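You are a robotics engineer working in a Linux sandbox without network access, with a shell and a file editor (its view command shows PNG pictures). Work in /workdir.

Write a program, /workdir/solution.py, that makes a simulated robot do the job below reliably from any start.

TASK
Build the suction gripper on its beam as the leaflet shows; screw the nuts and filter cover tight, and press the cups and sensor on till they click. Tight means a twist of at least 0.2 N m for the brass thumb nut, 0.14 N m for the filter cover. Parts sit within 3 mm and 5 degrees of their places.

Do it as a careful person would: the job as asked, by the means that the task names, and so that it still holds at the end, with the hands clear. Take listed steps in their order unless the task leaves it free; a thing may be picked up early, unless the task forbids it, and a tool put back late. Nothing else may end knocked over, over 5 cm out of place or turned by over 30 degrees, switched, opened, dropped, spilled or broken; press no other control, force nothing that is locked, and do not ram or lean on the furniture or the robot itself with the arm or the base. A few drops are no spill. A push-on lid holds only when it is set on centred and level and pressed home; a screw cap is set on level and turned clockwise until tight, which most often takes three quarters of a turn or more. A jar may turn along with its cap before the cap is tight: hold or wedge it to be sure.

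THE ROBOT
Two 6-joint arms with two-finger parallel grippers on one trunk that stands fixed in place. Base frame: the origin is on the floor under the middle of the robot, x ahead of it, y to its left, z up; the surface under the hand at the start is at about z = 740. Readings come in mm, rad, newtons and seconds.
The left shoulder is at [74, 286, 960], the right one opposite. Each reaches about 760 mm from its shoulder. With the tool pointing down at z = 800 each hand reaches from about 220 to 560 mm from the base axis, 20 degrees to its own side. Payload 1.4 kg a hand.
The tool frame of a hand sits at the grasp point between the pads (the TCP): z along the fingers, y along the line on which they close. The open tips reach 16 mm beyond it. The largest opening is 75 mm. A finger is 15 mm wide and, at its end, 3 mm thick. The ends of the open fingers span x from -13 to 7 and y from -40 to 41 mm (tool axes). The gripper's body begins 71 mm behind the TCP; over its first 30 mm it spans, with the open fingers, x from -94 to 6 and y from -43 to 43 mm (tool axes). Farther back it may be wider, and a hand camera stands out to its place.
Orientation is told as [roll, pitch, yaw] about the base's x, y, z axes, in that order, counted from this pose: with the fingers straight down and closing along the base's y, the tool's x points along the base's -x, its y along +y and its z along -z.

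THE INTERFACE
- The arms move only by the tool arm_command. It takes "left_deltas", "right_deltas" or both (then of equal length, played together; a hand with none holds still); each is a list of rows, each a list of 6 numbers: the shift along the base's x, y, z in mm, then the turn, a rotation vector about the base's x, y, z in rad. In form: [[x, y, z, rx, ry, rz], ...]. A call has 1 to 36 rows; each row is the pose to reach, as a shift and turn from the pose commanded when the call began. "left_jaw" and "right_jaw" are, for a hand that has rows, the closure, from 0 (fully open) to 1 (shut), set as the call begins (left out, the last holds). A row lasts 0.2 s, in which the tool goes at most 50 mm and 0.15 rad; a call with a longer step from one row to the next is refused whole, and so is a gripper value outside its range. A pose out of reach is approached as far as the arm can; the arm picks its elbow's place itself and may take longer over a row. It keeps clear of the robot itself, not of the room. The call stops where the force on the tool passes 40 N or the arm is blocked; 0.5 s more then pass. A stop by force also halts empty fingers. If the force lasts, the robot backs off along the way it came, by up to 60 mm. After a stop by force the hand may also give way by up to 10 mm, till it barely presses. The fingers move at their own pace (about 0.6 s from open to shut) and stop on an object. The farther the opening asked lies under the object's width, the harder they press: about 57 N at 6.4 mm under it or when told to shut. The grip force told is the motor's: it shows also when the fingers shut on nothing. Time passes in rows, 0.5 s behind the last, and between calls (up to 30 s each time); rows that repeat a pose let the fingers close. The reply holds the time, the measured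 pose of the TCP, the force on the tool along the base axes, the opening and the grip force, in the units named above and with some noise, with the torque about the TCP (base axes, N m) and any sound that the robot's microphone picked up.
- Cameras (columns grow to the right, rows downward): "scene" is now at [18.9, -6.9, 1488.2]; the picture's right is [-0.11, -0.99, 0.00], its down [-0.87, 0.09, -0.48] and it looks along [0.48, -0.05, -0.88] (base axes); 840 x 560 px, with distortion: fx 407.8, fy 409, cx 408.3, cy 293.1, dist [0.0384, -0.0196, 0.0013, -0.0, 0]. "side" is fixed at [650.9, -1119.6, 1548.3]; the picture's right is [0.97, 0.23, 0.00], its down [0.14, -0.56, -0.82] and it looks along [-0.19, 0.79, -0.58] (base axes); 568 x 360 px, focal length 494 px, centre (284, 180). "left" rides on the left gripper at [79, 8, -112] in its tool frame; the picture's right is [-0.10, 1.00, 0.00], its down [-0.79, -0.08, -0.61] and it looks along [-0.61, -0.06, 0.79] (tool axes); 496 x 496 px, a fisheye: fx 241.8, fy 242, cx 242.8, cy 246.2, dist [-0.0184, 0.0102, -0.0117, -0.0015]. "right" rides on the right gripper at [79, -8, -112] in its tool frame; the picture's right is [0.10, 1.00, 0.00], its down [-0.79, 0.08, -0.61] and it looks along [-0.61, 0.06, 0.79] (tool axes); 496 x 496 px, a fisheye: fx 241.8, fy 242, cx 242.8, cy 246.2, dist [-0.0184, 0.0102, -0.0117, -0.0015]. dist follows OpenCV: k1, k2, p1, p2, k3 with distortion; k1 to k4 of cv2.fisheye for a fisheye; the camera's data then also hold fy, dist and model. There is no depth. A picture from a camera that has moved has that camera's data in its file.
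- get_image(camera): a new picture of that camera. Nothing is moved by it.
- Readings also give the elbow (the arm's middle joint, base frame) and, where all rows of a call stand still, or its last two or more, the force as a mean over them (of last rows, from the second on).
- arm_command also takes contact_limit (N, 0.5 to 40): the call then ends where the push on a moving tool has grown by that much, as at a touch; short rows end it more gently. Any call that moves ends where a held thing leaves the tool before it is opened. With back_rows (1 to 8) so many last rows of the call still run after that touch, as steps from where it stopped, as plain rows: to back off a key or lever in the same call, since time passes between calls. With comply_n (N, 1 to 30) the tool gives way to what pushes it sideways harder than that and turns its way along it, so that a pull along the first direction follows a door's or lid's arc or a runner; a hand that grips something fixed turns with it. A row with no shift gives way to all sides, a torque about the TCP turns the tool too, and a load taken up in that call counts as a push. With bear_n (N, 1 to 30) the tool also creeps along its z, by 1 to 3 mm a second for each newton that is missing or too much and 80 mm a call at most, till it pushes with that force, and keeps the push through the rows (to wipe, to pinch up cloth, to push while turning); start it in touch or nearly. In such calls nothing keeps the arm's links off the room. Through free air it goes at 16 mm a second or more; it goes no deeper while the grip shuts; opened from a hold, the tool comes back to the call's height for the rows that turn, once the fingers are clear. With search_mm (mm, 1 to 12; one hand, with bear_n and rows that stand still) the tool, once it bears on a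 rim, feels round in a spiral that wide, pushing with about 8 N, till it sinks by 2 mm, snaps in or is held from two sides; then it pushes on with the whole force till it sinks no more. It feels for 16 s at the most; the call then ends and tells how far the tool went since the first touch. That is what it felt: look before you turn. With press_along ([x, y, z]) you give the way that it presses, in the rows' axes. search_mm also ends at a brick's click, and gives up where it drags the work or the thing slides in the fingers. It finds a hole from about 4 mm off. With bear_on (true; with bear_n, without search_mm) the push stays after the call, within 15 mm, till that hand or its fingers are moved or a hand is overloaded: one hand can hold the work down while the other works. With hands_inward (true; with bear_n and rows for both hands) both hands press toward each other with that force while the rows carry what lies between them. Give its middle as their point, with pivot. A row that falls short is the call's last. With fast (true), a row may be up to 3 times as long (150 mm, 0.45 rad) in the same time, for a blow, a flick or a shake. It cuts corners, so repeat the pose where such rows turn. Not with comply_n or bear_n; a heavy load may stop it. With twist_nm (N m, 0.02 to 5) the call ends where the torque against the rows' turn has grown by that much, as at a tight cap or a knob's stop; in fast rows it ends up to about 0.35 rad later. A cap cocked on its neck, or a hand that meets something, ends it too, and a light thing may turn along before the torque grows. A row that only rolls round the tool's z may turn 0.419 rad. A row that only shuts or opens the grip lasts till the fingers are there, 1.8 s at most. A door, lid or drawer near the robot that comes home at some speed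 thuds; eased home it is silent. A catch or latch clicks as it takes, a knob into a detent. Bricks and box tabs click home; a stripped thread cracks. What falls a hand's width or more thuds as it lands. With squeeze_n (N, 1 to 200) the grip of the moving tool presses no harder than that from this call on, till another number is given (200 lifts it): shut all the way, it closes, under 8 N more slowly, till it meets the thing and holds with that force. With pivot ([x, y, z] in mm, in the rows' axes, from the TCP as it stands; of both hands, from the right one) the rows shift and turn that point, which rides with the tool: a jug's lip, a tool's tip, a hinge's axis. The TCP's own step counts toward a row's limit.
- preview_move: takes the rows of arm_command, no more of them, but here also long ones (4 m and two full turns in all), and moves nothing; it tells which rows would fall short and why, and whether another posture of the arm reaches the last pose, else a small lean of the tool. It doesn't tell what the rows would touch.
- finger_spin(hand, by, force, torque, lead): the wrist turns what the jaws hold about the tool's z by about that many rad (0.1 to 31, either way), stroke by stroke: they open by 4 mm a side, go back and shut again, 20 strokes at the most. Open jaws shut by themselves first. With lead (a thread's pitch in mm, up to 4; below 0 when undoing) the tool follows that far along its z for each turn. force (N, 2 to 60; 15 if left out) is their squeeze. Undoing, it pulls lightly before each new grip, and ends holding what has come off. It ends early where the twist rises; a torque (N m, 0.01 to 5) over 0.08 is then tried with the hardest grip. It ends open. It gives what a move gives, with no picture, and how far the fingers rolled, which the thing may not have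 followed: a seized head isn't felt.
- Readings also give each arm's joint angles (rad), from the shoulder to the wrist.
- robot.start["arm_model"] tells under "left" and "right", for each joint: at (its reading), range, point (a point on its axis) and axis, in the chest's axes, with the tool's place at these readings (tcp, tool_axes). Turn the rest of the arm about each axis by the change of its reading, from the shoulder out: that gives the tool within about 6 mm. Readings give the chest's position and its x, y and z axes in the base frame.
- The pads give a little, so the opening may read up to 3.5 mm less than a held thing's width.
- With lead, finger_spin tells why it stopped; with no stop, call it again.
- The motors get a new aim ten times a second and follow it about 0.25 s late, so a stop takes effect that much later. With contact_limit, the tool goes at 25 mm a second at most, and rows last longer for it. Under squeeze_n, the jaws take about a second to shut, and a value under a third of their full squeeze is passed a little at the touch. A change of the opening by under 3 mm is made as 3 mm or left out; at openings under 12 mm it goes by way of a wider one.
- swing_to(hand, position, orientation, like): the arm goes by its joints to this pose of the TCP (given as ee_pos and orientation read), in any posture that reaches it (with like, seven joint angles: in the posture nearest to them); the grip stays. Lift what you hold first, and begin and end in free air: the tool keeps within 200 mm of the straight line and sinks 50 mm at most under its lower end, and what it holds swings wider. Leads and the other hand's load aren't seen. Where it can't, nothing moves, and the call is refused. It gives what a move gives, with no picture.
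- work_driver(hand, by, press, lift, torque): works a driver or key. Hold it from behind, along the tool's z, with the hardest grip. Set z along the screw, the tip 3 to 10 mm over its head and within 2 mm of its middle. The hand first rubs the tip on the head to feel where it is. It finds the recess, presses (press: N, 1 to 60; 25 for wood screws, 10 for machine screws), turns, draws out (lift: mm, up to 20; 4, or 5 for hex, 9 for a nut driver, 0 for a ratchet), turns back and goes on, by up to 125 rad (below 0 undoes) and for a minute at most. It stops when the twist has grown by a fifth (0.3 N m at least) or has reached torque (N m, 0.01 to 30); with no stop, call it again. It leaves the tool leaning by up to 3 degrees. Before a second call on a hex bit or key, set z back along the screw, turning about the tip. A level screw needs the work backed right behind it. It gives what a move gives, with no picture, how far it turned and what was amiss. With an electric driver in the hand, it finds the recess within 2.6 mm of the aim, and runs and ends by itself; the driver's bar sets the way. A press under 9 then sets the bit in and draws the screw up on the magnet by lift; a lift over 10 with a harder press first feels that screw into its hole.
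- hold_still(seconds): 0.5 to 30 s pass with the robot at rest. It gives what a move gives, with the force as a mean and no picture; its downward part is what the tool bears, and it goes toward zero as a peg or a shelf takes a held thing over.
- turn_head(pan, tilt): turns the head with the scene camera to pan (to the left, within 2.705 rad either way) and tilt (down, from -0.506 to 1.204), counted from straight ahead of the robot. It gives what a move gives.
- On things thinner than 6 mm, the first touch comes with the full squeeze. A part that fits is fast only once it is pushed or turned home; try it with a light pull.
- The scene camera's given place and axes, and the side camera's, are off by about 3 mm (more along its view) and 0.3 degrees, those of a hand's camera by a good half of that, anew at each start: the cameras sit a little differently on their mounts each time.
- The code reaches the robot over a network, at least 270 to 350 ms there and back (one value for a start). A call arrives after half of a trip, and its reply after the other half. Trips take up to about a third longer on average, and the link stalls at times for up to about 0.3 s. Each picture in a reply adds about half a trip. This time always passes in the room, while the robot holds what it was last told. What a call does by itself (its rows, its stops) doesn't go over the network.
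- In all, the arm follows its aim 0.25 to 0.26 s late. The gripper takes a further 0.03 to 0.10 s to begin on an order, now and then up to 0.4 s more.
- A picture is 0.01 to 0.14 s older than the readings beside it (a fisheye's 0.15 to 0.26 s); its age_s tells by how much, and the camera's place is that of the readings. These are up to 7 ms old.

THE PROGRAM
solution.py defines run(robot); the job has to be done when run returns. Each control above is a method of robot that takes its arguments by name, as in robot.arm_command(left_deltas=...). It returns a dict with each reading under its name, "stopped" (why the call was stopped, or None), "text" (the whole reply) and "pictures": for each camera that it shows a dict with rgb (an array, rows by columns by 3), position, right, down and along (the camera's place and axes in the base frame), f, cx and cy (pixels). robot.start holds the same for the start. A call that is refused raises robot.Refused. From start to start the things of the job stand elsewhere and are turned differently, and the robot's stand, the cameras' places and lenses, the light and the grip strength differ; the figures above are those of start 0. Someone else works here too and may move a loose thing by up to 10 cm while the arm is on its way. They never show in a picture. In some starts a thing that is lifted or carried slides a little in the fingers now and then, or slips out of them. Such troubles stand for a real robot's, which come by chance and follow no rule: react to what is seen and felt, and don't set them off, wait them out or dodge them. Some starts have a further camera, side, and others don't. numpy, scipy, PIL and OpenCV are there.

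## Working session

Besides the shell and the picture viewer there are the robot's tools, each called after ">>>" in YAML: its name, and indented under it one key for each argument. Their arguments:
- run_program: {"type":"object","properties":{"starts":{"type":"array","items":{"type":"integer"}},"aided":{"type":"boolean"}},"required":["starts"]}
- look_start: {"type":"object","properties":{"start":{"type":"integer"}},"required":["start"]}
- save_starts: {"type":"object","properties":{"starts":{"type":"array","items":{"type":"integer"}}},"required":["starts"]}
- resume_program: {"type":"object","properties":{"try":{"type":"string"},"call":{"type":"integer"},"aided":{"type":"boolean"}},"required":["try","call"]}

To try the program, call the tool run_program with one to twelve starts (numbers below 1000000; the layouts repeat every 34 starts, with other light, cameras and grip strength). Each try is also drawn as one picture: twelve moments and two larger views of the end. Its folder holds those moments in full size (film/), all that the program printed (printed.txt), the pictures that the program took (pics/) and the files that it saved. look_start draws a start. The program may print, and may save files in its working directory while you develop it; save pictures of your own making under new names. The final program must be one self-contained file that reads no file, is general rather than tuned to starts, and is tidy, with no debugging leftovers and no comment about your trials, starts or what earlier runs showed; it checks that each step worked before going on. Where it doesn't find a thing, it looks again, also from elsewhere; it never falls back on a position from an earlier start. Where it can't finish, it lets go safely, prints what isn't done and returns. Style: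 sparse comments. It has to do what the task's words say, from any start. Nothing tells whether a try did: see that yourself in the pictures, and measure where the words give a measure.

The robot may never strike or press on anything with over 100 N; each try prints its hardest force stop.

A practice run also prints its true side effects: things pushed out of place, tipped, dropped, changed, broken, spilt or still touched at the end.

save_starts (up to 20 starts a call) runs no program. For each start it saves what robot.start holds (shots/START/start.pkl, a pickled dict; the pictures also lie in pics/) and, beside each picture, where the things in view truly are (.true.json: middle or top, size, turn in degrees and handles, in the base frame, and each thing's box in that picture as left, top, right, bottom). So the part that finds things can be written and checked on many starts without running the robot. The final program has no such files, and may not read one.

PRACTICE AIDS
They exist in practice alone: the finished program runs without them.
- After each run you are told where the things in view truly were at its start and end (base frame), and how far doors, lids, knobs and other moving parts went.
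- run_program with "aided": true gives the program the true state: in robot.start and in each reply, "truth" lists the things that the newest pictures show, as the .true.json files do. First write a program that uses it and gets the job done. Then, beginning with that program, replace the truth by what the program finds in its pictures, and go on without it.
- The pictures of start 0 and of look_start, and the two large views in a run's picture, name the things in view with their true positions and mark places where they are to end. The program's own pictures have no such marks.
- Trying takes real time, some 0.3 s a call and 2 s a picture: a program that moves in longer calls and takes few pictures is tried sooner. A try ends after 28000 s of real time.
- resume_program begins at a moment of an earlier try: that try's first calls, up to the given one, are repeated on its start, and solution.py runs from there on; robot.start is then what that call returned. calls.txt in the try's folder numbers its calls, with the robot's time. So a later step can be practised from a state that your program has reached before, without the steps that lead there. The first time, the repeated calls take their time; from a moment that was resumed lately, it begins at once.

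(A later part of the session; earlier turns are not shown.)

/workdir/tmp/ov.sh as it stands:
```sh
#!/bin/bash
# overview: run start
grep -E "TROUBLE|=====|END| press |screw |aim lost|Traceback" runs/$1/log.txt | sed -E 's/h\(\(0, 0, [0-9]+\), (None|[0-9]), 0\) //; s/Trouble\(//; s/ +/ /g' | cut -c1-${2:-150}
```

```bash
cd /workdir; cat src/30_arm.py
```

```text
# ---------------------------------------------------------------- an arm

FLEX = np.array([0, 1.2, -2.0, 10.0, 0, 0]) * 1e-3          # rad per N m, between reading and link
BACKLASH = np.array([3.3, 1.7, 0.3, 1.4, 3.3, 2.5]) * 1e-3
INWARD = rad(70)                                            # the trunk stops the first joint soon after
STIFFNESS = np.array([80.0, 80.0, 80.0, 10.0, 10.0, 10.0])  # N m per rad
# What is learnt of an arm: joint offsets, their local drift, its base's shift against the beam, its camera's turn.
ERROR_SPREAD = np.r_[rad([1.7, 1.0, 1.0, 2.8, 1.6, 3.6]), np.array([1.5, 2, 2, 3, 2.5, 2.5]) * 1e-3, 9, 7, 1.5, [0.003] * 3]
LEAD_SPREAD = np.array([2.1, 2.8, 3.5, 5.6, 5.0, 4.2]) * 1e-3
PULSE_GAIN = np.array([0.6, 0.7, 0.6, 0.45, 0.45, 0.5])
PULSE_NOISE = np.array([1.5, 3.0, 4.0, 2.0, 1.5, 2.0]) * 1e-3
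PRESS = 26.0                                                # N, for a push fit
PARK = np.array([270.0, 330, 980])                          # of the left hand

# Outline of the open right gripper as its camera sees it: segments in tool axes.
GRIPPER_OUTLINE = np.array([
    [11.4, 56.2, -57.3, 10.1, 42.6, -20.8], [9.7, 41.3, -15.8, 7.9, 38.7, 8.7], [-4.4, 36.5, 13.6, -43.9, 36.3, -43.2],
    [4.7, 37.4, 14.7, -1.1, 37.5, 15.3], [-21.2, 51.8, -69.5, 15.2, 52.4, -69.0], [9.7, -44.0, -20.6, 12.0, -55.9, -55.2],
    [7.6, -39.5, 8.6, 9.3, -42.7, -15.9], [-35.1, -36.9, -32.9, -1.3, -35.8, 9.4], [11.9, -56.1, -58.0, 12.9, -55.4, -73.3],
    [2.2, 18.7, -72.2, 1.2, -0.8, -71.8], [9.3, -6.3, -66.0, 9.3, -24.2, -66.0], [-4.6, -2.0, -67.4, -4.6, -1.7, -60.4],
]).reshape(-1, 2, 3)

# A finger from its inner face outward: (z, x from, x to, thickness).
FINGER = np.array([(16, -3, 7, 2), (8, -8, 8, 3), (-20, -28, 10, 6.5), (-48, -47, 11.5, 15), (-58, -75, 12, 19),
                   (-72, -94, 13, 19)], float)


def gripper_hulls(opening):
    """Convex pieces of the gripper, in tool axes."""
    hulls = [corners((13, -94), (-46, 46), (-65, -100)), corners((-10, -75), (-32, 32), (-100, -200))]
    for s in (-1, 1):
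        rings = [corners((x0, x1), s * (opening / 2 + np.array([0, thick])), [z]) for z, x0, x1, thick in FINGER]
        hulls += [np.vstack(pair) for pair in zip(rings, rings[1:])]
    return hulls


def nominal_mount(side):
    along = unit([-0.6117, 0.0594 * side, 0.7888])
    right = np.array([0.0976 * side, 0.9952, 0])
    right = unit(right - along * (along @ right))
    return pose(np.c_[right, np.cross(along, right), along], [78.5, -7.8 * side, -112.3])


def blend(A, B, t, turn=None):
    """Pose between A and B; a tool that closes level keeps doing so."""
    turn = wrap(yaw_of(B) - yaw_of(A)) if turn is None else turn
    rest = logm((rz(turn) @ A[:3, :3]).T @ B[:3, :3])
    return pose(rz(turn * t) @ A[:3, :3] @ expm(rest * t), A[:3, 3] * (1 - t) + B[:3, 3] * t)


class Arm:
    """Moves one arm by its true pose, working against the friction of each joint."""

    def __init__(self, robot, name):
        self.robot, self.name = robot, name
        self.errors, self.doubt = np.zeros(18), np.diag(ERROR_SPREAD**2)
        self.play, self.seat = np.zeros(6), nominal_mount(SIDE[name])
        self.band_trim, self.sag_trim, self.pulse_trim = np.zeros(6), np.zeros(6), np.zeros((2, 6))
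        self.travel, self.snaps, self.slip, self.barred = np.zeros(6), 0, None, []
        self.q = self.joints(robot.start)
        self.take(robot.start)
        self.lead_doubt = np.diag(np.r_[np.zeros(6), LEAD_SPREAD, LEAD_SPREAD]**2)
        self.reset_aim(0.5)

    def reset_aim(self, spread, strain=0.0):
        """Takes the measured pose for the commanded one, with so many mm of doubt."""
        self.aim = forward(self.name, self.q + strain)
        self.lead_doubt[:6], self.lead_doubt[:, :6] = 0, 0
        self.lead_doubt[:6, :6] = np.diag(spread * np.repeat([1, 0.004], 3))**2

    def joints(self, reply):
        return np.delete(reply[self.name + "_joint angles"], 2)

    def take(self, reply):
        q = self.joints(reply)
        self.play = np.clip(self.play + (q - self.q) / BACKLASH, -1, 1)
        self.travel += abs(q - self.q)
        self.q, self.reply = q, reply
        self.snaps += any(sound in str(reply.get("heard")) for sound in ("snap", "click"))
        self.opening = reply[self.name + "_opening"]
        self.force = np.array(reply.get(self.name + "_mean force", reply[self.name + "_contact_force"]))
        self.load = jacobian(self.name, q).T @ np.r_[1e-3 * self.force, reply[self.name + "_torque"]]

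    @property
    def offset(self):
        return self.errors[:6] + self.errors[6:12]

    @property
    def base(self):
        return self.errors[12:15]

    @property
    def mount(self):
        return self.seat @ pose(expm(self.errors[15:]))

    @property
    def link_angles(self):
        return self.q + self.offset + FLEX * gravity(self.name, self.q) - BACKLASH * self.play

    @property
    def tool(self):
        return shifted(forward(self.name, self.link_angles), self.base)

    def jacobian(self, point):
        return jacobian(self.name, self.link_angles, point - self.base)

    def reading_for(self, T):
        q = inverse(self.name, shifted(T, -self.base))
        return q - self.offset - FLEX * gravity(self.name, q)

    def slack(self, T):
        """How far the nearest joint is from its limit at these poses, or the hand from the parked one."""
        q = inverse(self.name, shifted(T, -self.base))
        limits = np.minimum(q - self.offset - Q_MIN, Q_MAX - q + self.offset).min(-1)
        limits = np.minimum(limits, norm(T[..., :2, 3] - PARK[:2] * [1, SIDE[self.name]], axis=-1) / 200 - 0.8)
        for barred in self.barred:
            limits = np.minimum(limits, norm(q - self.offset - barred, axis=-1))
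        return np.minimum(limits, np.minimum(q[..., 2] - Q_MIN[2], 2.5 * (INWARD - q[..., 0])))

    def friction(self, q):
        """Half width of each joint's dead band, and the command offset at its middle."""
        load = gravity(self.name, q)
        band = np.array([6.5, 10, 5, 22, 18, 14]) + np.array([0, 2.3, 2.7, 8, 8, 8]) * abs(load)
        return band * 1e-3, self.sag_trim - np.array([0, 0.5, 0.8, 4, 4, 4]) * load * 1e-3

    def send(self, commands, opening=None, resumes=2, **options):
        """Plays joint commands, one a row. A stop for a slip in the fingers is noted, and the move goes on."""
        poses = []
        for q in commands:
            T, before = forward(self.name, np.clip(q, Q_MIN + 0.005, Q_MAX - 0.005)), poses[-1] if poses else self.aim
            step = gap(before, T)
            n = int(max(norm(step[:3]) / 49, norm(step[3:]) / 0.145) / (3 if options.get("fast") else 1)) + 1
            poses += [twist(step * (k + 1) / n, before[:3, 3]) @ before for k in range(n)]
        if opening is not None:
            options[self.name + "_jaw"] = float(np.clip(1 - opening / 75, 0, 1))
        for i in range(0, len(poses), 36):
            rows = [gap(self.aim, T).tolist() for T in poses[i:i + 36]]
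            reply = self.robot.arm_command(**{self.name + "_deltas": rows}, **options)
            self.take(reply)
            if reply["stopped"]:
                self.reset_aim(4.0)
                if "left the tool" in reply["stopped"] and resumes:
                    self.slip = self.tool[:3, 3]
                    nearest = norm(np.array(commands) - self.q, axis=1).argmin()
                    return self.send(commands[nearest:], None, resumes - 1, **options)
                break
            if any("out of reach" in key for key in reply):
                self.barred = self.barred[-3:] + [self.q]
                self.reset_aim(6.0, -self.load / STIFFNESS)
                raise Trouble(f"the {self.name} arm fell short")
            self.aim = poses[i:i + 36][-1]
        return reply

    def rest_command(self):
        return self.q + self.friction(self.q)[1]

    def commands_for(self, poses):
        """Commands that lead each joint by its friction, the readings they should give and the ways they end in."""
        commands, way, last = [], np.zeros(6), self.q - BACKLASH * self.play
        for T in poses:
            q = self.reading_for(T)
            way = np.clip(way + (q - last) / 0.002, -1, 1)
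            band, sag = self.friction(q)
            commands.append(q + sag + way * (band + self.band_trim + BACKLASH))
            last = q
        return commands, last + way * BACKLASH, way

    def route(self, targets, speed):
        """Poses a row apart through the targets, easing in and out."""
        poses = [self.tool] + list(targets)
        steps = [gap(a, b) for a, b in zip(poses, poses[1:])]
        knots = np.cumsum([0] + [max(norm(s[:3]), 330 * norm(s[3:]), 1e-3) for s in steps])
        n = int(knots[-1] / (0.2 * speed) * 1.3) + 2
        t = np.arange(1, n + 1) / n
        places = np.interp((t - 0.3 * np.sin(2 * np.pi * t) / (2 * np.pi)) * knots[-1], knots, np.arange(len(knots)))
        spans = np.minimum(places.astype(int), len(steps) - 1)
        return [blend(poses[k], poses[k + 1], u - k) for k, u in zip(spans, places)]

    def glide(self, *targets, speed=200, opening=None, free=True, again=True):
        before = self.q
        commands, goal, way = self.commands_for(self.route(targets, speed))
        stretched = goal[2] < 0.62     # a nearly straight elbow follows late
        reply = self.send(commands + commands[-1:] * (2 + 3 * stretched) + [goal + self.friction(goal)[1]] * (1 + stretched), opening)
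        if reply["stopped"] or (free and self.force[2] > 9):
            raise Trouble(f"the {self.name} hand met something")
        if free and not self.learn(goal, way * (abs(goal - before) > 0.02) * (abs(way) > 0.9)) and again:
            self.glide(targets[-1], speed=60, again=False)

    def learn(self, goal, way):
        """Kalman update of the commanded pose and the friction from where the joints came to rest. False if far off."""
        turn = np.eye(6)
        turn[3:, 3:] = R = self.aim[:3, :3]
        H = np.c_[np.linalg.solve(jacobian(self.name, self.q), turn), -np.diag(way), -np.eye(6)]
        P = self.lead_doubt + np.diag(np.r_[np.zeros(6), LEAD_SPREAD, LEAD_SPREAD] * 0.15)**2
        miss, noise = self.q - goal, np.where(way == 0, 0.1, 0.7 * LEAD_SPREAD)
        near = (abs(miss) < self.friction(goal)[0] + 0.025 + 0.1 * max(0.9 - goal[2], 0)).all()
        if not near:
            note('  aim lost', 1e3 * miss, way, self.force)
            P[:6, :6] += np.diag(np.repeat([20, 0.08], 3))**2
            noise = np.minimum(noise, self.friction(goal)[0])
        S = H @ P @ H.T + np.diag(noise)**2
        limit = 3 * np.sqrt(np.diag(S))
        K = P @ H.T @ np.linalg.inv(S)
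        x, self.lead_doubt = K @ np.clip(miss, -limit, limit), P - K @ H @ P
        self.aim = pose(R @ expm(x[3:6]), self.aim[:3, 3] + x[:3])
        self.band_trim, self.sag_trim = self.band_trim + x[6:12], self.sag_trim + x[12:]
        return near

    def nudge(self, step):
        """Moves joints by a few mrad with one short pulse of the command."""
        way, before = np.sign(step), self.q
        step = step + BACKLASH * (way - self.play) * abs(way)
        band, sag = self.friction(before)
        kick = way * (1.55 * band + np.where(way > 0, *self.pulse_trim)) + step / PULSE_GAIN
        rest = before + sag
        self.send([rest, rest + kick, rest], fast=True)
        learn = 0.6 * np.clip((step - self.q + before) * way, -0.006, 0.006) / PULSE_GAIN
        self.pulse_trim = np.clip(self.pulse_trim + learn * np.array([way > 0, way < 0]), -0.02, 0.03)
        self.sag_trim = self.sag_trim - 0.8 * np.clip(self.q - before, -0.006, 0.006) * (way == 0)

    def settle(self, target, tolerance=(1.0, 1.0, 1.0, 0.02), point=(0, 0, 0), tries=6, slant=(0, 0)):
        """Brings a point of the tool within the tolerance (ahead, aside, up, turn) of its target, on a slant through it."""
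        weight = np.diag(1 / np.r_[tolerance[:3], [tolerance[3]] * 3])
        weight[:2, 2] = -np.divide(slant, tolerance[:2])
        weight[:3, :3] = weight[:3, :3] @ rz(-yaw_of(target))
        here = pose(None, point)
        for attempt in range(tries + 1):
            error = weight @ gap(self.tool @ here, target @ here)
            if abs(error).max() < 1 or attempt == tries:
                return abs(error).max()
            J = weight @ self.jacobian(apply(self.tool, point))
            plans = []
            for use in map(np.array, itertools.product((0, 1), repeat=6)):
                step = np.linalg.solve((J * use).T @ (J * use) + np.eye(6) * 0.03**-2, (J * use).T @ error)
                noise = (PULSE_NOISE + 0.15 * abs(step)) * use
                plans.append((norm(error - J @ step)**2 + 0.4 * norm(J * noise)**2, step * use))
            cost, step = min(plans, key=lambda plan: plan[0])
            if cost > norm(error)**2 - 0.3:
                return abs(error).max()
            if abs(step).max() > 0.025:
                self.glide(target, speed=60)
            else:
                self.nudge(step)

    def grip(self, opening, rows=3, **options):
        self.send([self.rest_command()] * rows, opening, **options)

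    def relax(self):
        self.grip(None, 2)

    def bearing_down(self, commands, point, force):
        """The commands with a downward push at a point added."""
        return [q - 1e-3 * force * jacobian(self.name, q + self.offset, point - self.base)[2] / STIFFNESS for q in commands]

    def dip_commands(self, point, depth):
        """Commands that lower a point by the shoulder alone, which keeps it from straying sideways."""
        band, sag = self.friction(self.q)
        way, drop = np.sign(depth), depth / -self.jacobian(point)[2, 1]
        lead = way * (band[1] + self.band_trim[1]) + BACKLASH[1] * (way - self.play[1])
        return [self.q + sag + np.eye(6)[1] * (lead + drop * k / 3) for k in (1, 2, 3, 3)]

    def slant(self, point):
        """How far a point goes ahead and aside for each mm that the shoulder lifts it."""
        way = self.jacobian(point)[:3, 1] @ rz(yaw_of(self.tool))
        return way[:2] / way[2]

    def twirl(self, target, point, depth, force, angles):
        """Sets a point down and turns to and fro about it under a light push, so that a hole finds its pin."""
        path = np.concatenate([np.linspace(a, b, int(abs(b - a) / 0.1) + 2)[1:] for a, b in zip((0, *angles), angles)])
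        commands = self.bearing_down(self.commands_for([turned(target, a, point) for a in path])[0], point, force)
        self.send(self.dip_commands(point, depth) + commands + commands[-1:], fast=True)

    def push(self, target, point, force):
        commands = self.commands_for(self.route([target], 30))[0]
        commands = [self.bearing_down([q], point, force * (k + 1) / len(commands))[0] for k, q in enumerate(commands)]
        self.send(commands + commands[-1:] * 2)

    def snap_down(self, point):
        """Presses down at a point ever harder, till a snap is heard. Returns whether it was."""
        rest, before, deltas = self.rest_command(), self.snaps, self.name + "_deltas"
        give = gap(forward(self.name, rest), forward(self.name, self.bearing_down([rest], point, 10)[0]))[:3] / 10
        # Rows may lie only some 100 mm beyond the tool; the robot's own bearing adds the rest.
        for force in np.linspace(0, min(PRESS, 98 / norm(give)), 6)[1:]:
            reply = self.send(self.bearing_down([rest] * 3, point, force))
            note('  force', force, (apply(self.tool, TIP) - point) @ rz(yaw_of(self.tool)), self.force @ rz(yaw_of(self.tool)))
            if self.snaps > before or reply["stopped"]:
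                break
        way, bearings = unit(give), 0
        while self.snaps == before and not reply["stopped"] and bearings < 3:
            reply = self.robot.arm_command(**{deltas: [[0] * 6] * 12}, bear_n=-PRESS * way[2], press_along=way.tolist())
            self.take(reply)
            note('  bear', (apply(self.tool, TIP) - point) @ rz(yaw_of(self.tool)), self.force @ rz(yaw_of(self.tool)))
            bearings += 1
        if bearings and not reply["stopped"]:
            # A stop at a touch takes the push off.
            self.take(self.robot.arm_command(**{deltas: [[*(k * way), 0, 0, 0] for k in (5, 10, 15, 20)]}, contact_limit=0.5))
        if bearings:
            self.reset_aim(6.0, -self.load / STIFFNESS * (not self.reply["stopped"]))
        elif not reply["stopped"]:
            self.send([q for share in (0.6, 0.3, 0) for q in self.bearing_down([rest] * 2, point, share * force)])
        self.unsettle(0.08)
        return self.snaps > before

    def stroke(self, start, centre, angle, opening, wait, force=0.0, **options):
        """Sets the fingers, waits so many rows for them and turns about the vertical through the centre."""
        n = int(abs(angle) / (0.17 if angle < 0 else 0.24)) + 2
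        t = np.arange(1, n + 1) / n
        t = t - 0.2 * np.sin(2 * np.pi * t) / (2 * np.pi)
        commands, goal, _ = self.commands_for([turned(start, angle * u, centre) for u in t])
        commands = self.bearing_down(commands, centre, force)
        rows = [self.rest_command()] * wait + commands + commands[-1:] + [goal + self.friction(goal)[1]]
        return self.send(rows, opening, fast=True, **options)

    def twist_about(self, point):
        """The torque on the tool about the vertical through a point, N m."""
        return self.reply[self.name + "_torque"][2] + 1e-3 * np.cross(self.tool[:3, 3] - point, self.force)[2]

    def picture(self):
        keep = np.ones(18)
        keep[6:12] = np.exp(-self.travel.sum() / 1.5 - 0.15 * np.minimum(self.travel / 0.005, 1))
        self.errors, self.travel = self.errors * keep, np.zeros(6)
        self.doubt = self.doubt * np.outer(keep, keep) + np.diag(ERROR_SPREAD**2 * (1 - keep**2))
        view = View(self.robot.get_image(camera=self.name)["pictures"][self.name], self.tool @ self.mount)
        for hull in gripper_hulls(self.opening):
            view.hide(apply(self.tool, hull))
        return view

    def sensitivity(self, view):
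        """How the arm's errors move things in its picture, and the spread of that twist about the camera."""
        G = np.zeros((6, 18))
        G[:, :6] = G[:, 6:12] = -self.jacobian(view.eye)
        G[:3, 12:15], G[3:, 15:] = -np.eye(3), -view.C[:3, :3]
        return G, G @ self.doubt @ G.T + np.diag([0.3] * 3 + [0.0007] * 3)**2

    def doubt_at(self, view, point):
        """Covariance of where a point appears in a view, from the arm's errors."""
        A = np.c_[np.eye(3), np.cross(np.eye(3), point - view.eye).T]
        return A @ self.sensitivity(view)[1] @ A.T

    def unsettle(self, share):
        self.doubt = self.doubt + np.diag(share * ERROR_SPREAD)**2

    def correct(self, view, G, S, fit):
        self.errors = self.errors + self.doubt @ G.T @ np.linalg.solve(S, fit.x)
        view.C = self.tool @ self.mount

    def calibrate(self, view, marks, others):
        """Kalman update of the arm's errors from the beam and what is fixed on it. Returns the fit's score."""
        G, S = self.sensitivity(view)
        fit, unsure = view.fit(marks, others, S, (6, 4, 3, 2, 2), view.eye, room=True), np.diag(S)[3:].max() > 0.012**2
        if unsure or (fit.score < 0.62 and fit.count > 150):
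            more = np.diag(0.35 * ERROR_SPREAD)**2
            wide = S + G @ more @ G.T + unsure * np.diag([6] * 3 + [0.015] * 3)**2
            best = search_beam(view, marks, others, wide, fit, 20 if unsure else 5 * (fit.score < 0.45))
            note('  search', fit.score, int(fit.count), best.score, int(best.count), deg(best.x - fit.x))
            if best.score > max(fit.score + 0.07 * (not unsure), 0.58):
                self.doubt = self.doubt + more
                self.correct(view, G, wide, best)
                G, S = self.sensitivity(view)
                fit = view.fit(marks, others, S, (4, 3, 2, 2), view.eye, room=True)
        if fit.score < (0.65 if unsure else 0.45) or fit.count < (150 if unsure else 80):
            return 0.0
        self.correct(view, G, S, fit)
        W, PG = np.linalg.inv(S), self.doubt @ G.T
        self.doubt = self.doubt - PG @ (W - W @ np.linalg.solve(fit.info + W, W)) @ PG.T
        self.doubt = (self.doubt + self.doubt.T) / 2
        return fit.score

    def seat_camera(self, view):
        """Finds how the camera sits on its mount from the outline of the open fingers."""
        side, t = SIDE[self.name], np.linspace(0, 1, 10)[:, None]
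        ends = GRIPPER_OUTLINE * [1, side, 1]
        P = (ends[:, :1] * (1 - t) + ends[:, 1:] * t).reshape(-1, 3)
        G = np.repeat(unit(ends[:, 1] - ends[:, 0]), 10, 0) * side
        sigma, x = np.array([2.0] * 3 + [0.003] * 3), np.zeros(6)

        def seat(x):
            return nominal_mount(side) @ pose(expm(x[3:]), x[:3])

        for reach in (10, 7, 4, 3, 2, 2):
            uv, n = view.lens.across(inv(seat(x)), P, G)
            offset, quality = match(view.image, uv, n, np.full((len(P), 3), 1 / 240), reach)
            J = np.stack([((view.lens.project(apply(inv(seat(x + e)), P)) - uv) * n).sum(1) / e.sum()
                          for e in np.diag(sigma * 1e-3)], 1)
            dx = np.zeros(6)
            for _ in range(4):
                w = quality / (1 + ((offset - J @ dx) / max(0.3 * reach, 0.5))**2)**2
                dx = np.linalg.solve((J.T * w) @ J + np.diag(sigma**-2), (J.T * w) @ offset - x / sigma**2)
            x = x + dx
        return np.mean((quality > 0) & (abs(offset - J @ dx) < 0.7)), seat(x)


def search_beam(view, marks, others, spread, fit, tries):
    """Looks for a better fit of the beam: slid along its length, and from scattered starts."""
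    def fitted(start, reaches):
        return view.fit(marks, others, spread, reaches, view.eye, start, room=True)

    def slid(fit):
        for _ in range(2):
            shift = view.displaced(fit.D).slide(marks, others, 36) if fit.score > 0.3 else 0 * UP
            if abs(shift[1]) > 1.5 or (norm(shift) > 4 and fit.score < 0.7):
                fit = max(fit, fitted(fit.x + [*shift, 0, 0, 0], (5, 4, 3, 2, 2)), key=worth)
        return fit

    def worth(fit):
        return fit.score * np.sqrt(fit.count)

    best = slid(fit)
    for start in view.scatter(marks, others, spread, view.eye, tries) if tries and best.score < 0.8 else ():
        best = max(best, slid(fitted(start, (6, 5, 4, 3, 2, 2))), key=worth)
        if best.score > 0.8:
            break
    return best


def find_beam(view):
    """Searches a picture from a fixed camera for the beam. Returns the score and the body."""
    P, G, gauges, weight = view.outline([Body(BEAM, pose(None, (540, 0, TABLE)))], [])
    keep = np.random.default_rng(0).random(len(P)) < weight * 500 / max(weight.sum(), 1)
    P, G, gauges = P[keep] - (540, 0, TABLE), G[keep], gauges[keep]
    if len(P) < 50:
        return 0.0, None
    image, ys, guesses = cv2.GaussianBlur(view.image, (0, 0), 1.0), np.arange(-120, 121, 6), []
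    for yaw, x in itertools.product(rad([-4, -2, 0, 2, 4]), range(380, 720, 3)):
        n = view.lens.across(inv(view.C) @ pose(rz(yaw), (x, 0, TABLE)), P, G)[1]
        uv = view.project(P @ rz(yaw).T + np.c_[0 * ys + x, ys, 0 * ys + TABLE][:, None])
        merit = np.clip(((sample(image, uv + 2 * n) - sample(image, uv - 2 * n)) * gauges).sum(2), -0.3, 0.7).mean(1)
        guesses.append((merit.max(), x, ys[merit.argmax()], yaw))
    found = []
    for _, x, y, yaw in sorted(guesses)[-4:]:
        beam = Body(BEAM, pose(rz(yaw), (x, y, TABLE)))
        fit = view.fit([beam], [], [10, 10, 3, 0.004, 0.004, 0.02], (4, 3, 2, 2, 2))
        T = fit.D @ beam.T
        found.append((fit.score, Body(BEAM, pose(rz(yaw_of(T)), (T[0, 3], T[1, 3], TABLE)))))
    return max(found, key=lambda f: f[0])
```

```bash
cd /workdir; sed -n 280,291p src/60_job.py; for n in 4 ; do echo "#### $n"; tmp/ov.sh 038_start$n 130; done
```

```text
        def grasp():
            point, headings = closings(part, handle)
            return grasp_pose(point, headings[abs(wrap(headings - move.heading)).argmin()], move.lean)

        def in_sight(height):
            eye = (raised(grasp(), height) @ arm.mount)[:3, 3]
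            return np.mean(cast([part] + self.world.around(part), eye, unit(inner - eye))[2] == 0)

        inner = apply(part.T, part.shape.centre + 0.7 * (part.shape.hull - part.shape.centre))
        heights = [h for h in (45, 65, 85, 105) if h == 45 or arm.slack(raised(grasp(), h)) > 0.06]
        over = max(heights, key=lambda h: min(in_sight(h), 0.75))
        cloud = hand_cloud(arm.name, round(move.hold.opening))
#### 4
 30 63.5 ===== 3.8 cup at [ 650. -166.] tilt 0 right o39 pick(15,30) -> [ 467.5 -392.5] (-15,30)
 54 124.9 ===== 0.9 cross arm at [475. -71.] tilt 0 right o38 pick(92,20) -> SEAT [ 546. -157.] (-0,20)
 88 187.6 ===== 1.0 cross arm at [334. 94.] tilt 0 right o38 pick(101,25) -> SEAT [546. -64.] (-0,25)
 92 197.0 TROUBLE 'a part nearby has been moved')
 100 217.0 ===== 1.0 cross arm at [415. 386.] tilt 0 left o38 pick(-2,20) -> SEAT [546. 121.] (-0,20)
 126 268.6 ===== 1.0 cross arm at [332. 98.] tilt 0 right o38 pick(101,25) -> SEAT [546. -64.] (-0,25)
 162 342.2 ===== 2.3 cross arm at [372. 277.] tilt 0 left o38 pick(-82,30) -> SEAT [546. 28.] (-0,30)
 194 404.4 ===== 0.1 nut at [408. -21.] tilt 0 right o42 pick(38,20) -> SEAT [ 546. -157.] (15,20)
 215 447.4 screw nut right [ 20. 75. -45.]
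 289 690.8 ===== 0.1 nut at [431. 259.] tilt 0 left o42 pick(-7,20) -> SEAT [546. 121.] (-22,20)
 312 734.4 screw nut left [ 20. 37.5 -82.5]
 391 992.7 ===== 0.6 nut at [443. 328.] tilt 0 left o42 pick(7,30) -> SEAT [546. 28.] (-22,30)
 429 1062.9 screw nut left [ 30. 22.5 -82.5]
 530 1372.0 ===== 3.1 nut at [548. 410.] tilt 0 left o42 pick(90,40) -> SEAT [546. -64.] (-38,40)
 550 1414.7 screw nut right [ 25. 82.5 -30. ]
 633 1684.8 ===== 0.6 cup at [ 473. -393.] tilt 0 right o39 pick(-15,30) -> SEAT [ 602. -157.] (15,30)
 664 1733.5 press cup right [15. 30.]
 682 1762.6 ===== 0.9 cup at [323. -30.] tilt 0 left o39 pick(-52,30) -> SEAT [603. 120.] (-15,30)
 713 1816.5 press cup left [-15. 35.]
 728 1842.0 ===== 1.3 cup at [ 388. -387.] tilt 0 right o39 pick(-15,35) -> SEAT [602. -64.] (22,35)
 758 1892.2 press cup right [22.5 35. ]
 779 1929.1 TROUBLE 'the cup did not click')
 781 1933.8 press cup right [22.5 35. ]
 797 1961.5 ===== 1.9 cup at [389. 45.] tilt 0 left o39 pick(-38,40) -> SEAT [602. 28.] (-30,40)
 827 2012.4 press cup left [-30. 40.]
 852 2056.6 TROUBLE 'the cup did not click')
 854 2061.2 press cup left [-30. 40.]
 875 2099.9 TROUBLE 'the cup did not click')
 877 2104.6 press cup left [-30. 40.]
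 900 2146.1 TROUBLE 'the cup did not click')
 902 2150.7 press cup left [-30. 40.]
 923 2189.7 TROUBLE 'the cup does not sit on its seat')
 925 2194.3 ===== off the work 3.8 cup at [602. 29.] tilt 0 left o39 pick(-30,35) -> [365. -7.5] (-45,35)
 947 2234.0 ===== 1.9 cup at [365. -10.] tilt 0 left o39 pick(-45,40) -> SEAT [602. 28.] (-30,40)
 975 2276.8 press cup left [-30. 40.]
 989 2300.6 ===== 0.1 cup at [ 466. -228.] tilt 0 right o39 pick(7,20) -> SEAT [ 490. -157.] (15,20)
1030 2367.2 press cup right [15. 30.]
1047 2395.2 ===== 0.1 cup at [ 301. -263.] tilt 0 right o39 pick(15,15) -> SEAT [490. -64.] (30,15)
1074 2438.6 press cup right [30. 30.]
1091 2466.6 ===== 0.3 cup at [ 442. -284.] tilt 0 right o39 pick(0,25) -> SEAT [490. 28.] (38,25)
1123 2519.0 press cup right [37.5 30. ]
1139 2545.4 ===== 0.4 cup at [469. 122.] tilt 0 left o39 pick(0,20) -> SEAT [490. 121.] (-22,20)
1150 2570.9 TROUBLE 'the left hand met something')
1153 2574.7 TROUBLE 'the cup is not in the fingers')
1161 2597.9 ===== 0.4 cup at [468. 120.] tilt 0 left o39 pick(0,20) -> SEAT [490. 121.] (-22,20)
1170 2616.0 TROUBLE 'the cup is not in the fingers')
1178 2635.2 ===== 0.4 cup at [466. 120.] tilt 0 left o39 pick(0,20) -> SEAT [490. 121.] (-22,20)
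1194 2665.7 TROUBLE 'the cup is not in the fingers')
1202 2684.9 ===== 0.4 cup at [464. 120.] tilt 0 left o39 pick(0,20) -> SEAT [490. 121.] (-22,20)
1218 2719.6 TROUBLE 'the cup is not in the fingers')
1226 2738.6 ===== 0.4 cup at [464. 119.] tilt 0 left o39 pick(0,20) -> SEAT [490. 121.] (-22,20)
1235 2756.7 TROUBLE 'the cup is not in the fingers')
1243 2775.6 ===== 0.4 cup at [464. 120.] tilt 0 left o39 pick(0,20) -> SEAT [490. 121.] (-22,20)
1252 2793.6 TROUBLE 'the cup is not in the fingers')
1260 2812.5 ===== 0.4 cup at [462. 119.] tilt 0 left o39 pick(0,20) -> SEAT [490. 121.] (-22,20)
1270 2832.0 TROUBLE 'the cup is not in the fingers')
1278 2851.2 ===== 0.5 cup at [463. 119.] tilt 0 left o39 pick(7,20) -> SEAT [490. 121.] (-22,20)
1291 2874.9 TROUBLE 'the left hand met something')
1294 2878.7 TROUBLE 'the cup is not in the fingers')
1302 2901.0 ===== 0.5 cup at [462. 118.] tilt 0 left o39 pick(7,20) -> SEAT [490. 121.] (-22,20)
1310 2917.1 TROUBLE 'the left hand met something')
1313 2920.8 TROUBLE 'the cup is not in the fingers')
1321 2943.3 ===== 0.5 cup at [461. 117.] tilt 0 left o39 pick(7,15) -> SEAT [490. 121.] (-22,15)
1332 2964.8 TROUBLE 'the cup is not in the fingers')
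1340 2983.8 ===== 0.5 cup at [461. 116.] tilt 0 left o39 pick(15,25) -> SEAT [490. 121.] (-22,25)
1350 3002.6 TROUBLE 'the left hand met something')
1353 3006.3 ===== unload 3.1 cup at [457. 113.] tilt 1 left o37 pick(13,25) -> [365. -7.5] (-45,25)
1354 3010.9 TROUBLE 'the left hand met something')
1357 3014.7 TROUBLE 'the cup is not in the fingers')
1360 3022.2 aim lost [ 4.53 -6.31 85.52 -70.82 28.25 -0.83] [-0. 1. -1. 1. -1. -1.] [ 0.8 -0.3 -0.8]
1366 3038.0 ===== 0.8 cup at [465. 105.] tilt 0 left o39 pick(30,25) -> SEAT [490. 121.] (-22,25)
1398 3092.1 TROUBLE 'the cup has turned in the fingers')
1401 3095.8 ===== unload 3.4 cup at [492. 119.] tilt 1 left o37 pick(-23,35) -> [365. -7.5] (-45,35)
1410 3112.0 ===== 0.1 cup at [367. -9.] tilt 0 left o39 pick(-45,20) -> SEAT [490. 120.] (-22,20)
1425 3143.7 TROUBLE 'the cup is not in the fingers')
1433 3163.0 ===== 8.7 cup at [370. -12.] tilt 86 left o39 pick(-102,-15) -> [365. -7.5] (-45,55)
1446 3199.3 TROUBLE 'the cup is not in the fingers')
1454 3221.0 ===== 15.9 cup at [350. 8.] tilt 180 left o39 pick(-45,55) -> [347.5 120. ] (0,-20)
1470 3262.0 ===== 7.2 cup at [348. 120.] tilt 83 left o39 pick(-0,55) -> [330. 242.5] (-15,-20)
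1487 3305.6 ===== 0.1 cup at [330. 241.] tilt 0 left o39 pick(-15,20) -> SEAT [490. 121.] (-22,20)
1524 3357.1 press cup left [-22.5 30. ]
1540 3383.3 ===== 9.6 filter at [ 538. -275.] tilt 90 right o32 pick(-94,-20) -> [432.5 65. ] (45,55)
1560 3436.6 ===== 0.1 filter at [433. 68.] tilt 0 right o32 pick(45,20) -> SEAT [ 546. -216.] (7,20)
1600 3507.4 ===== 2.9 cover at [ 710. -227.] tilt 0 right o46 pick(15,45) -> SEAT [ 546. -216.] (7,45)
1625 3550.2 screw cover right [ 20. 67.5 -52.5]
1668 3681.0 ===== 10.9 sensor at [ 324. -326.] tilt 90 right o50 pick(22,20) -> [387.5 37.5] (45,20)
1683 3711.5 ===== 8.9 sensor at [391. 42.] tilt 90 right o50 pick(45,55) -> [365. -7.5] (120,-25)
1702 3754.1 ===== 0.2 sensor at [362. -8.] tilt 0 left o50 pick(-59,20) -> SEAT [547. 180.] (-0,20)
1754 3857.6 TROUBLE 'the sensor does not sit on its seat')
1756 3862.5 ===== 10.9 sensor at [366. 179.] tilt 90 left o50 pick(1,20) -> [382.5 252.5] (-15,20)
1771 3892.3 ===== 8.0 sensor at [374. 255.] tilt 91 left o50 pick(-15,-20) -> [392.5 95. ] (-30,55)
1789 3929.4 ===== 0.1 sensor at [392. 95.] tilt 0 left o50 pick(-32,20) -> SEAT [547. 180.] (-0,20)
1826 4002.4 TROUBLE 'the sensor does not sit on its seat')
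1828 4007.4 ===== 7.8 sensor at [427. 179.] tilt 90 left o50 pick(-6,55) -> [330. 242.5] (-15,-25)
1845 4044.8 ===== 0.1 sensor at [329. 243.] tilt 0 left o50 pick(-16,20) -> SEAT [547. 180.] (-0,20)
1943 4212.0 TROUBLE 'the sensor does not find its pin')
1946 4215.8 ===== unload 3.1 sensor at [541. 180.] tilt 2 left o48 pick(0,20) -> [432.5 295. ] (0,20)
1954 4229.9 ===== 0.1 sensor at [431. 295.] tilt 0 left o50 pick(0,20) -> SEAT [547. 180.] (-0,20)
2001 4316.9 TROUBLE 'the sensor does not sit on its seat')
2003 4321.9 ===== 8.1 sensor at [361. 174.] tilt 90 left o50 pick(16,55) -> [330. 242.5] (-15,-25)
2021 4361.8 ===== 0.1 sensor at [330. 241.] tilt 0 left o50 pick(-16,20) -> SEAT [547. 180.] (-0,20)
```

```bash
cd /workdir; cat runs/038_start*/log.txt | grep TROUBLE | sed -E "s/^.*TROUBLE //" | sort | uniq -c | sort -rn
```

```text
     44 Trouble('no cup can be reached')
     41 Trouble('no place for the cup')
     32 Trouble('the left hand met something')
     31 Trouble('no nut can be reached')
     24 Trouble('no nut was found')
     21 Trouble('a part nearby has been moved')
     16 Trouble('the cup is not in the fingers')
     15 Trouble('the right arm fell short')
     14 Trouble('the cup did not click')
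     10 Trouble('the cup does not sit on its seat')
      7 Trouble('the cup is not where it was')
      6 Trouble('the hand does not get to the cup')
      4 Trouble('the nut is not where it was')
      4 Trouble('the nut does not sit on its seat')
      4 Trouble('the hand does not get to the nut')
      3 Trouble('the sensor does not sit on its seat')
      3 Trouble('the left arm fell short')
      3 Trouble('the cup has turned in the fingers')
      2 Trouble('the nut is not in the fingers')
      2 Trouble('the filter is not where it was')
      2 Trouble('no room for the fingers at the cup')
      1 Trouble('the sensor does not find its pin')
      1 Trouble('the nut is not tight')
      1 Trouble('the nut does not find its pin')
      1 Trouble('the cross arm is not in the fingers')
```

```bash
cd /workdir; cat > tmp/ot.sh <<'E'
#!/bin/bash
# troubles with the move before, repeated lines collapsed
grep -E "TROUBLE|=====|END| press |screw |Traceback" runs/$1/log.txt | sed -E 's/h\(\(0, 0, [0-9]+\), (None|[0-9]), 0\) //; s/Trouble\(//; s/ +/ /g' | grep -B1 TROUBLE | grep -v '^--' | awk '{k=$0; sub(/^ *[0-9]+ [0-9.]+ /,"",k); if (k!=last) print; last=k}' | cut -c1-${2:-130}
E
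chmod +x tmp/ot.sh; for n in 1 2 7 8 ; do echo "#### $n"; tmp/ot.sh 038_start$n 120; done
```

```text
#### 1
 83 188.3 ===== 9.5 cup at [655. 23.] tilt 0 left h((0, 0, 13), None, 5.5) o39 pick(-15,40) -> [425. 305.] (0,40)
 94 212.4 TROUBLE 'the hand does not get to the cup')
 96 217.1 ===== 9.1 cup at [654. 23.] tilt 0 left h((0, 0, 13), None, 5.5) o39 pick(-15,40) -> [425. 305.] (0,40)
 108 241.5 TROUBLE 'the hand does not get to the cup')
 110 246.3 ===== 9.2 cup at [654. 22.] tilt 0 left h((0, 0, 13), None, 5.5) o39 pick(-15,40) -> [425. 305.] (0,40)
 121 269.1 TROUBLE 'the hand does not get to the cup')
 123 273.8 ===== 9.3 cup at [654. 22.] tilt 0 left h((0, 0, 13), None, 5.5) o39 pick(-15,40) -> [425. 305.] (0,40)
 134 294.5 TROUBLE 'the hand does not get to the cup')
 136 299.1 ===== 9.0 cup at [654. 22.] tilt 0 left h((0, 0, 13), None, 5.5) o39 pick(-15,40) -> [425. 305.] (0,40)
 147 321.2 TROUBLE 'the hand does not get to the cup')
 252 537.4 ===== 0.4 nut at [404. 417.] tilt 0 left o42 pick(22,25) -> SEAT [594. 171.] (-15,25)
 255 546.9 TROUBLE 'a part nearby has been moved')
 372 874.4 ===== 1.3 nut at [510. 160.] tilt 0 right o42 pick(45,35) -> SEAT [ 593. -106.] (22,35)
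 385 906.3 TROUBLE 'the hand does not get to the nut')
 387 911.0 ===== 1.3 nut at [510. 160.] tilt 0 right o42 pick(45,35) -> SEAT [ 593. -106.] (22,35)
 400 936.1 TROUBLE 'the hand does not get to the nut')
 402 940.2 ===== 1.3 nut at [510. 160.] tilt 0 right o42 pick(45,35) -> SEAT [ 593. -106.] (22,35)
 415 965.1 TROUBLE 'the hand does not get to the nut')
 561 1389.5 ===== 3.4 nut at [733. 349.] tilt 0 left o42 pick(0,45) -> SEAT [593. -14.] (-30,45)
 573 1417.8 TROUBLE 'the hand does not get to the nut')
 725 1833.8 screw nut right [ 40. 75. -22.5]
 736 1864.3 TROUBLE 'the nut does not sit on its seat')
 802 2011.3 TROUBLE 'no nut was found')
#### 2
 111 244.1 ===== 6.6 cup at [ 663. -113.] tilt 0 right o39 pick(-7,40) -> [ 415. -297.5] (0,40)
 114 255.0 TROUBLE 'the cup is not where it was')
 522 1282.2 screw nut right [ 30. 67.5 -37.5]
 646 1683.7 TROUBLE 'no nut can be reached')
#### 7
 79 167.1 ===== 0.9 cross arm at [403. 56.] tilt 0 right o38 pick(90,25) -> SEAT [538. -70.] (0,25)
 83 176.8 TROUBLE 'a part nearby has been moved')
 366 827.2 ===== 0.5 nut at [340. 303.] tilt 0 left o42 pick(0,25) -> SEAT [537. 22.] (-30,25)
 415 917.7 TROUBLE 'the nut does not sit on its seat')
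 481 1058.9 ===== 1.0 nut at [280. 340.] tilt 0 left o42 pick(52,25) -> SEAT [537. 22.] (-30,25)
 589 1257.5 TROUBLE 'the nut does not find its pin')
 659 1398.1 ===== 0.1 nut at [318. 39.] tilt 0 right o42 pick(52,20) -> SEAT [ 538. -163.] (15,20)
 662 1408.3 TROUBLE 'a part nearby has been moved')
1122 2523.7 screw nut right [ 30. 82.5 -30. ]
1274 3007.9 TROUBLE 'the nut does not sit on its seat')
1340 3148.8 TROUBLE 'no nut was found')
#### 8
 106 223.5 ===== 2.9 cross arm at [410. 283.] tilt 0 left o38 pick(-86,35) -> SEAT [591. 79.] (0,35)
 110 232.4 TROUBLE 'a part nearby has been moved')
 174 365.7 ===== 15.5 cross arm at [672. 139.] tilt 0 left h((0, -56.15, 35), None, 0) o27 pick(-38,45) -> [515. 235.] (
 190 397.4 TROUBLE 'the cross arm is not in the fingers')
 215 453.7 ===== 3.4 cross arm at [470. 216.] tilt 0 right o38 pick(60,45) -> SEAT [ 592. -106.] (0,45)
 220 468.2 TROUBLE 'a part nearby has been moved')
 230 499.9 ===== 3.4 cross arm at [470. 216.] tilt 0 right o38 pick(60,45) -> SEAT [ 592. -106.] (0,45)
 235 516.0 TROUBLE 'a part nearby has been moved')
 244 545.3 ===== 3.5 cross arm at [466. 221.] tilt 0 right o38 pick(60,45) -> SEAT [ 592. -106.] (0,45)
 249 560.7 TROUBLE 'a part nearby has been moved')
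 396 955.2 ===== 0.9 nut at [370. 424.] tilt 0 left o42 pick(83,25) -> SEAT [591. 172.] (-15,25)
 399 965.2 TROUBLE 'the nut is not where it was')
 401 969.3 ===== 0.9 nut at [376. 393.] tilt 0 left o42 pick(15,30) -> SEAT [591. 79.] (-22,30)
 403 973.7 TROUBLE 'a part nearby has been moved')
 539 1320.5 ===== 0.9 nut at [478. 392.] tilt 0 left o42 pick(15,30) -> SEAT [591. 79.] (-22,30)
 585 1404.0 TROUBLE 'the nut does not sit on its seat')
 651 1544.3 ===== 2.2 nut at [691. 384.] tilt 0 left o42 pick(7,40) -> SEAT [591. 79.] (-22,40)
 653 1550.2 TROUBLE 'a part nearby has been moved')
 804 1838.8 screw nut left [ 40. 30. -75.]
 963 2328.2 TROUBLE 'the nut is not tight')
1199 2934.0 ===== 1.9 cup at [427. 90.] tilt 0 left o39 pick(-30,40) -> SEAT [647. 172.] (-15,40)
1232 2991.6 TROUBLE 'the cup does not sit on its seat')
1234 2997.4 ===== 1.9 cup at [493. -24.] tilt 0 left o39 pick(-38,40) -> SEAT [647. 172.] (-15,40)
1293 3088.5 TROUBLE 'the cup does not sit on its seat')
1330 3169.9 ===== 1.9 cup at [388. 159.] tilt 0 left o39 pick(-22,40) -> SEAT [647. 172.] (-15,40)
1362 3226.8 TROUBLE 'the cup does not sit on its seat')
1428 3369.6 ===== 1.9 cup at [369. 104.] tilt 0 left o39 pick(-30,40) -> SEAT [647. 172.] (-15,40)
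1456 3417.6 TROUBLE 'the cup does not sit on its seat')
1583 3649.2 press cup right [15. 40.]
1603 3683.7 TROUBLE 'the cup did not click')
1605 3688.0 press cup right [15. 40.]
1626 3724.6 TROUBLE 'the cup did not click')
1628 3729.0 press cup right [15. 40.]
1650 3767.4 TROUBLE 'the cup did not click')
1652 3771.7 press cup right [15. 40.]
1677 3812.0 TROUBLE 'the cup does not sit on its seat')
1743 3952.6 ===== 1.9 cup at [671. 232.] tilt 0 left o39 pick(-7,40) -> SEAT [647. 172.] (-15,40)
1747 3965.9 TROUBLE 'the cup is not where it was')
1844 4156.7 press cup right [15. 40.]
1864 4191.2 TROUBLE 'the cup did not click')
1866 4195.5 press cup right [15. 40.]
1892 4239.1 TROUBLE 'the cup did not click')
1894 4243.4 press cup right [15. 40.]
1921 4289.4 TROUBLE 'the cup did not click')
1923 4293.8 press cup right [15. 40.]
1948 4334.0 TROUBLE 'the cup does not sit on its seat')
2055 4535.5 press cup right [15. 40.]
2080 4577.2 TROUBLE 'the cup did not click')
2193 4803.6 press cup left [-22.5 45. ]
2213 4837.1 TROUBLE 'the cup did not click')
2215 4841.9 press cup left [-22.5 45. ]
2234 4874.2 TROUBLE 'the cup does not sit on its seat')
2300 5016.6 ===== 16.5 cup at [669. 234.] tilt 76 left h((0, 0, 11.5), 2, 0) o39 pick(-14,35) -> [402.5 42.5] (-45,35)
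2303 5027.8 TROUBLE 'the cup is not where it was')
2370 5173.0 ===== 80.5 cross arm at [529. 159.] tilt 90 left h((0, -56.15, 35), None, 0) o20 pick(-16,35) -> [392.5 255.
2447 5331.0 TROUBLE 'no cup can be reached')
2507 5460.2 ===== 5.0 cup at [644. 172.] tilt 0 left h((0, 0, 13), None, 5.5) o39 pick(0,30) -> SEAT [535. 172.] (-15,30
2525 5496.9 TROUBLE 'the cup is not in the fingers')
```

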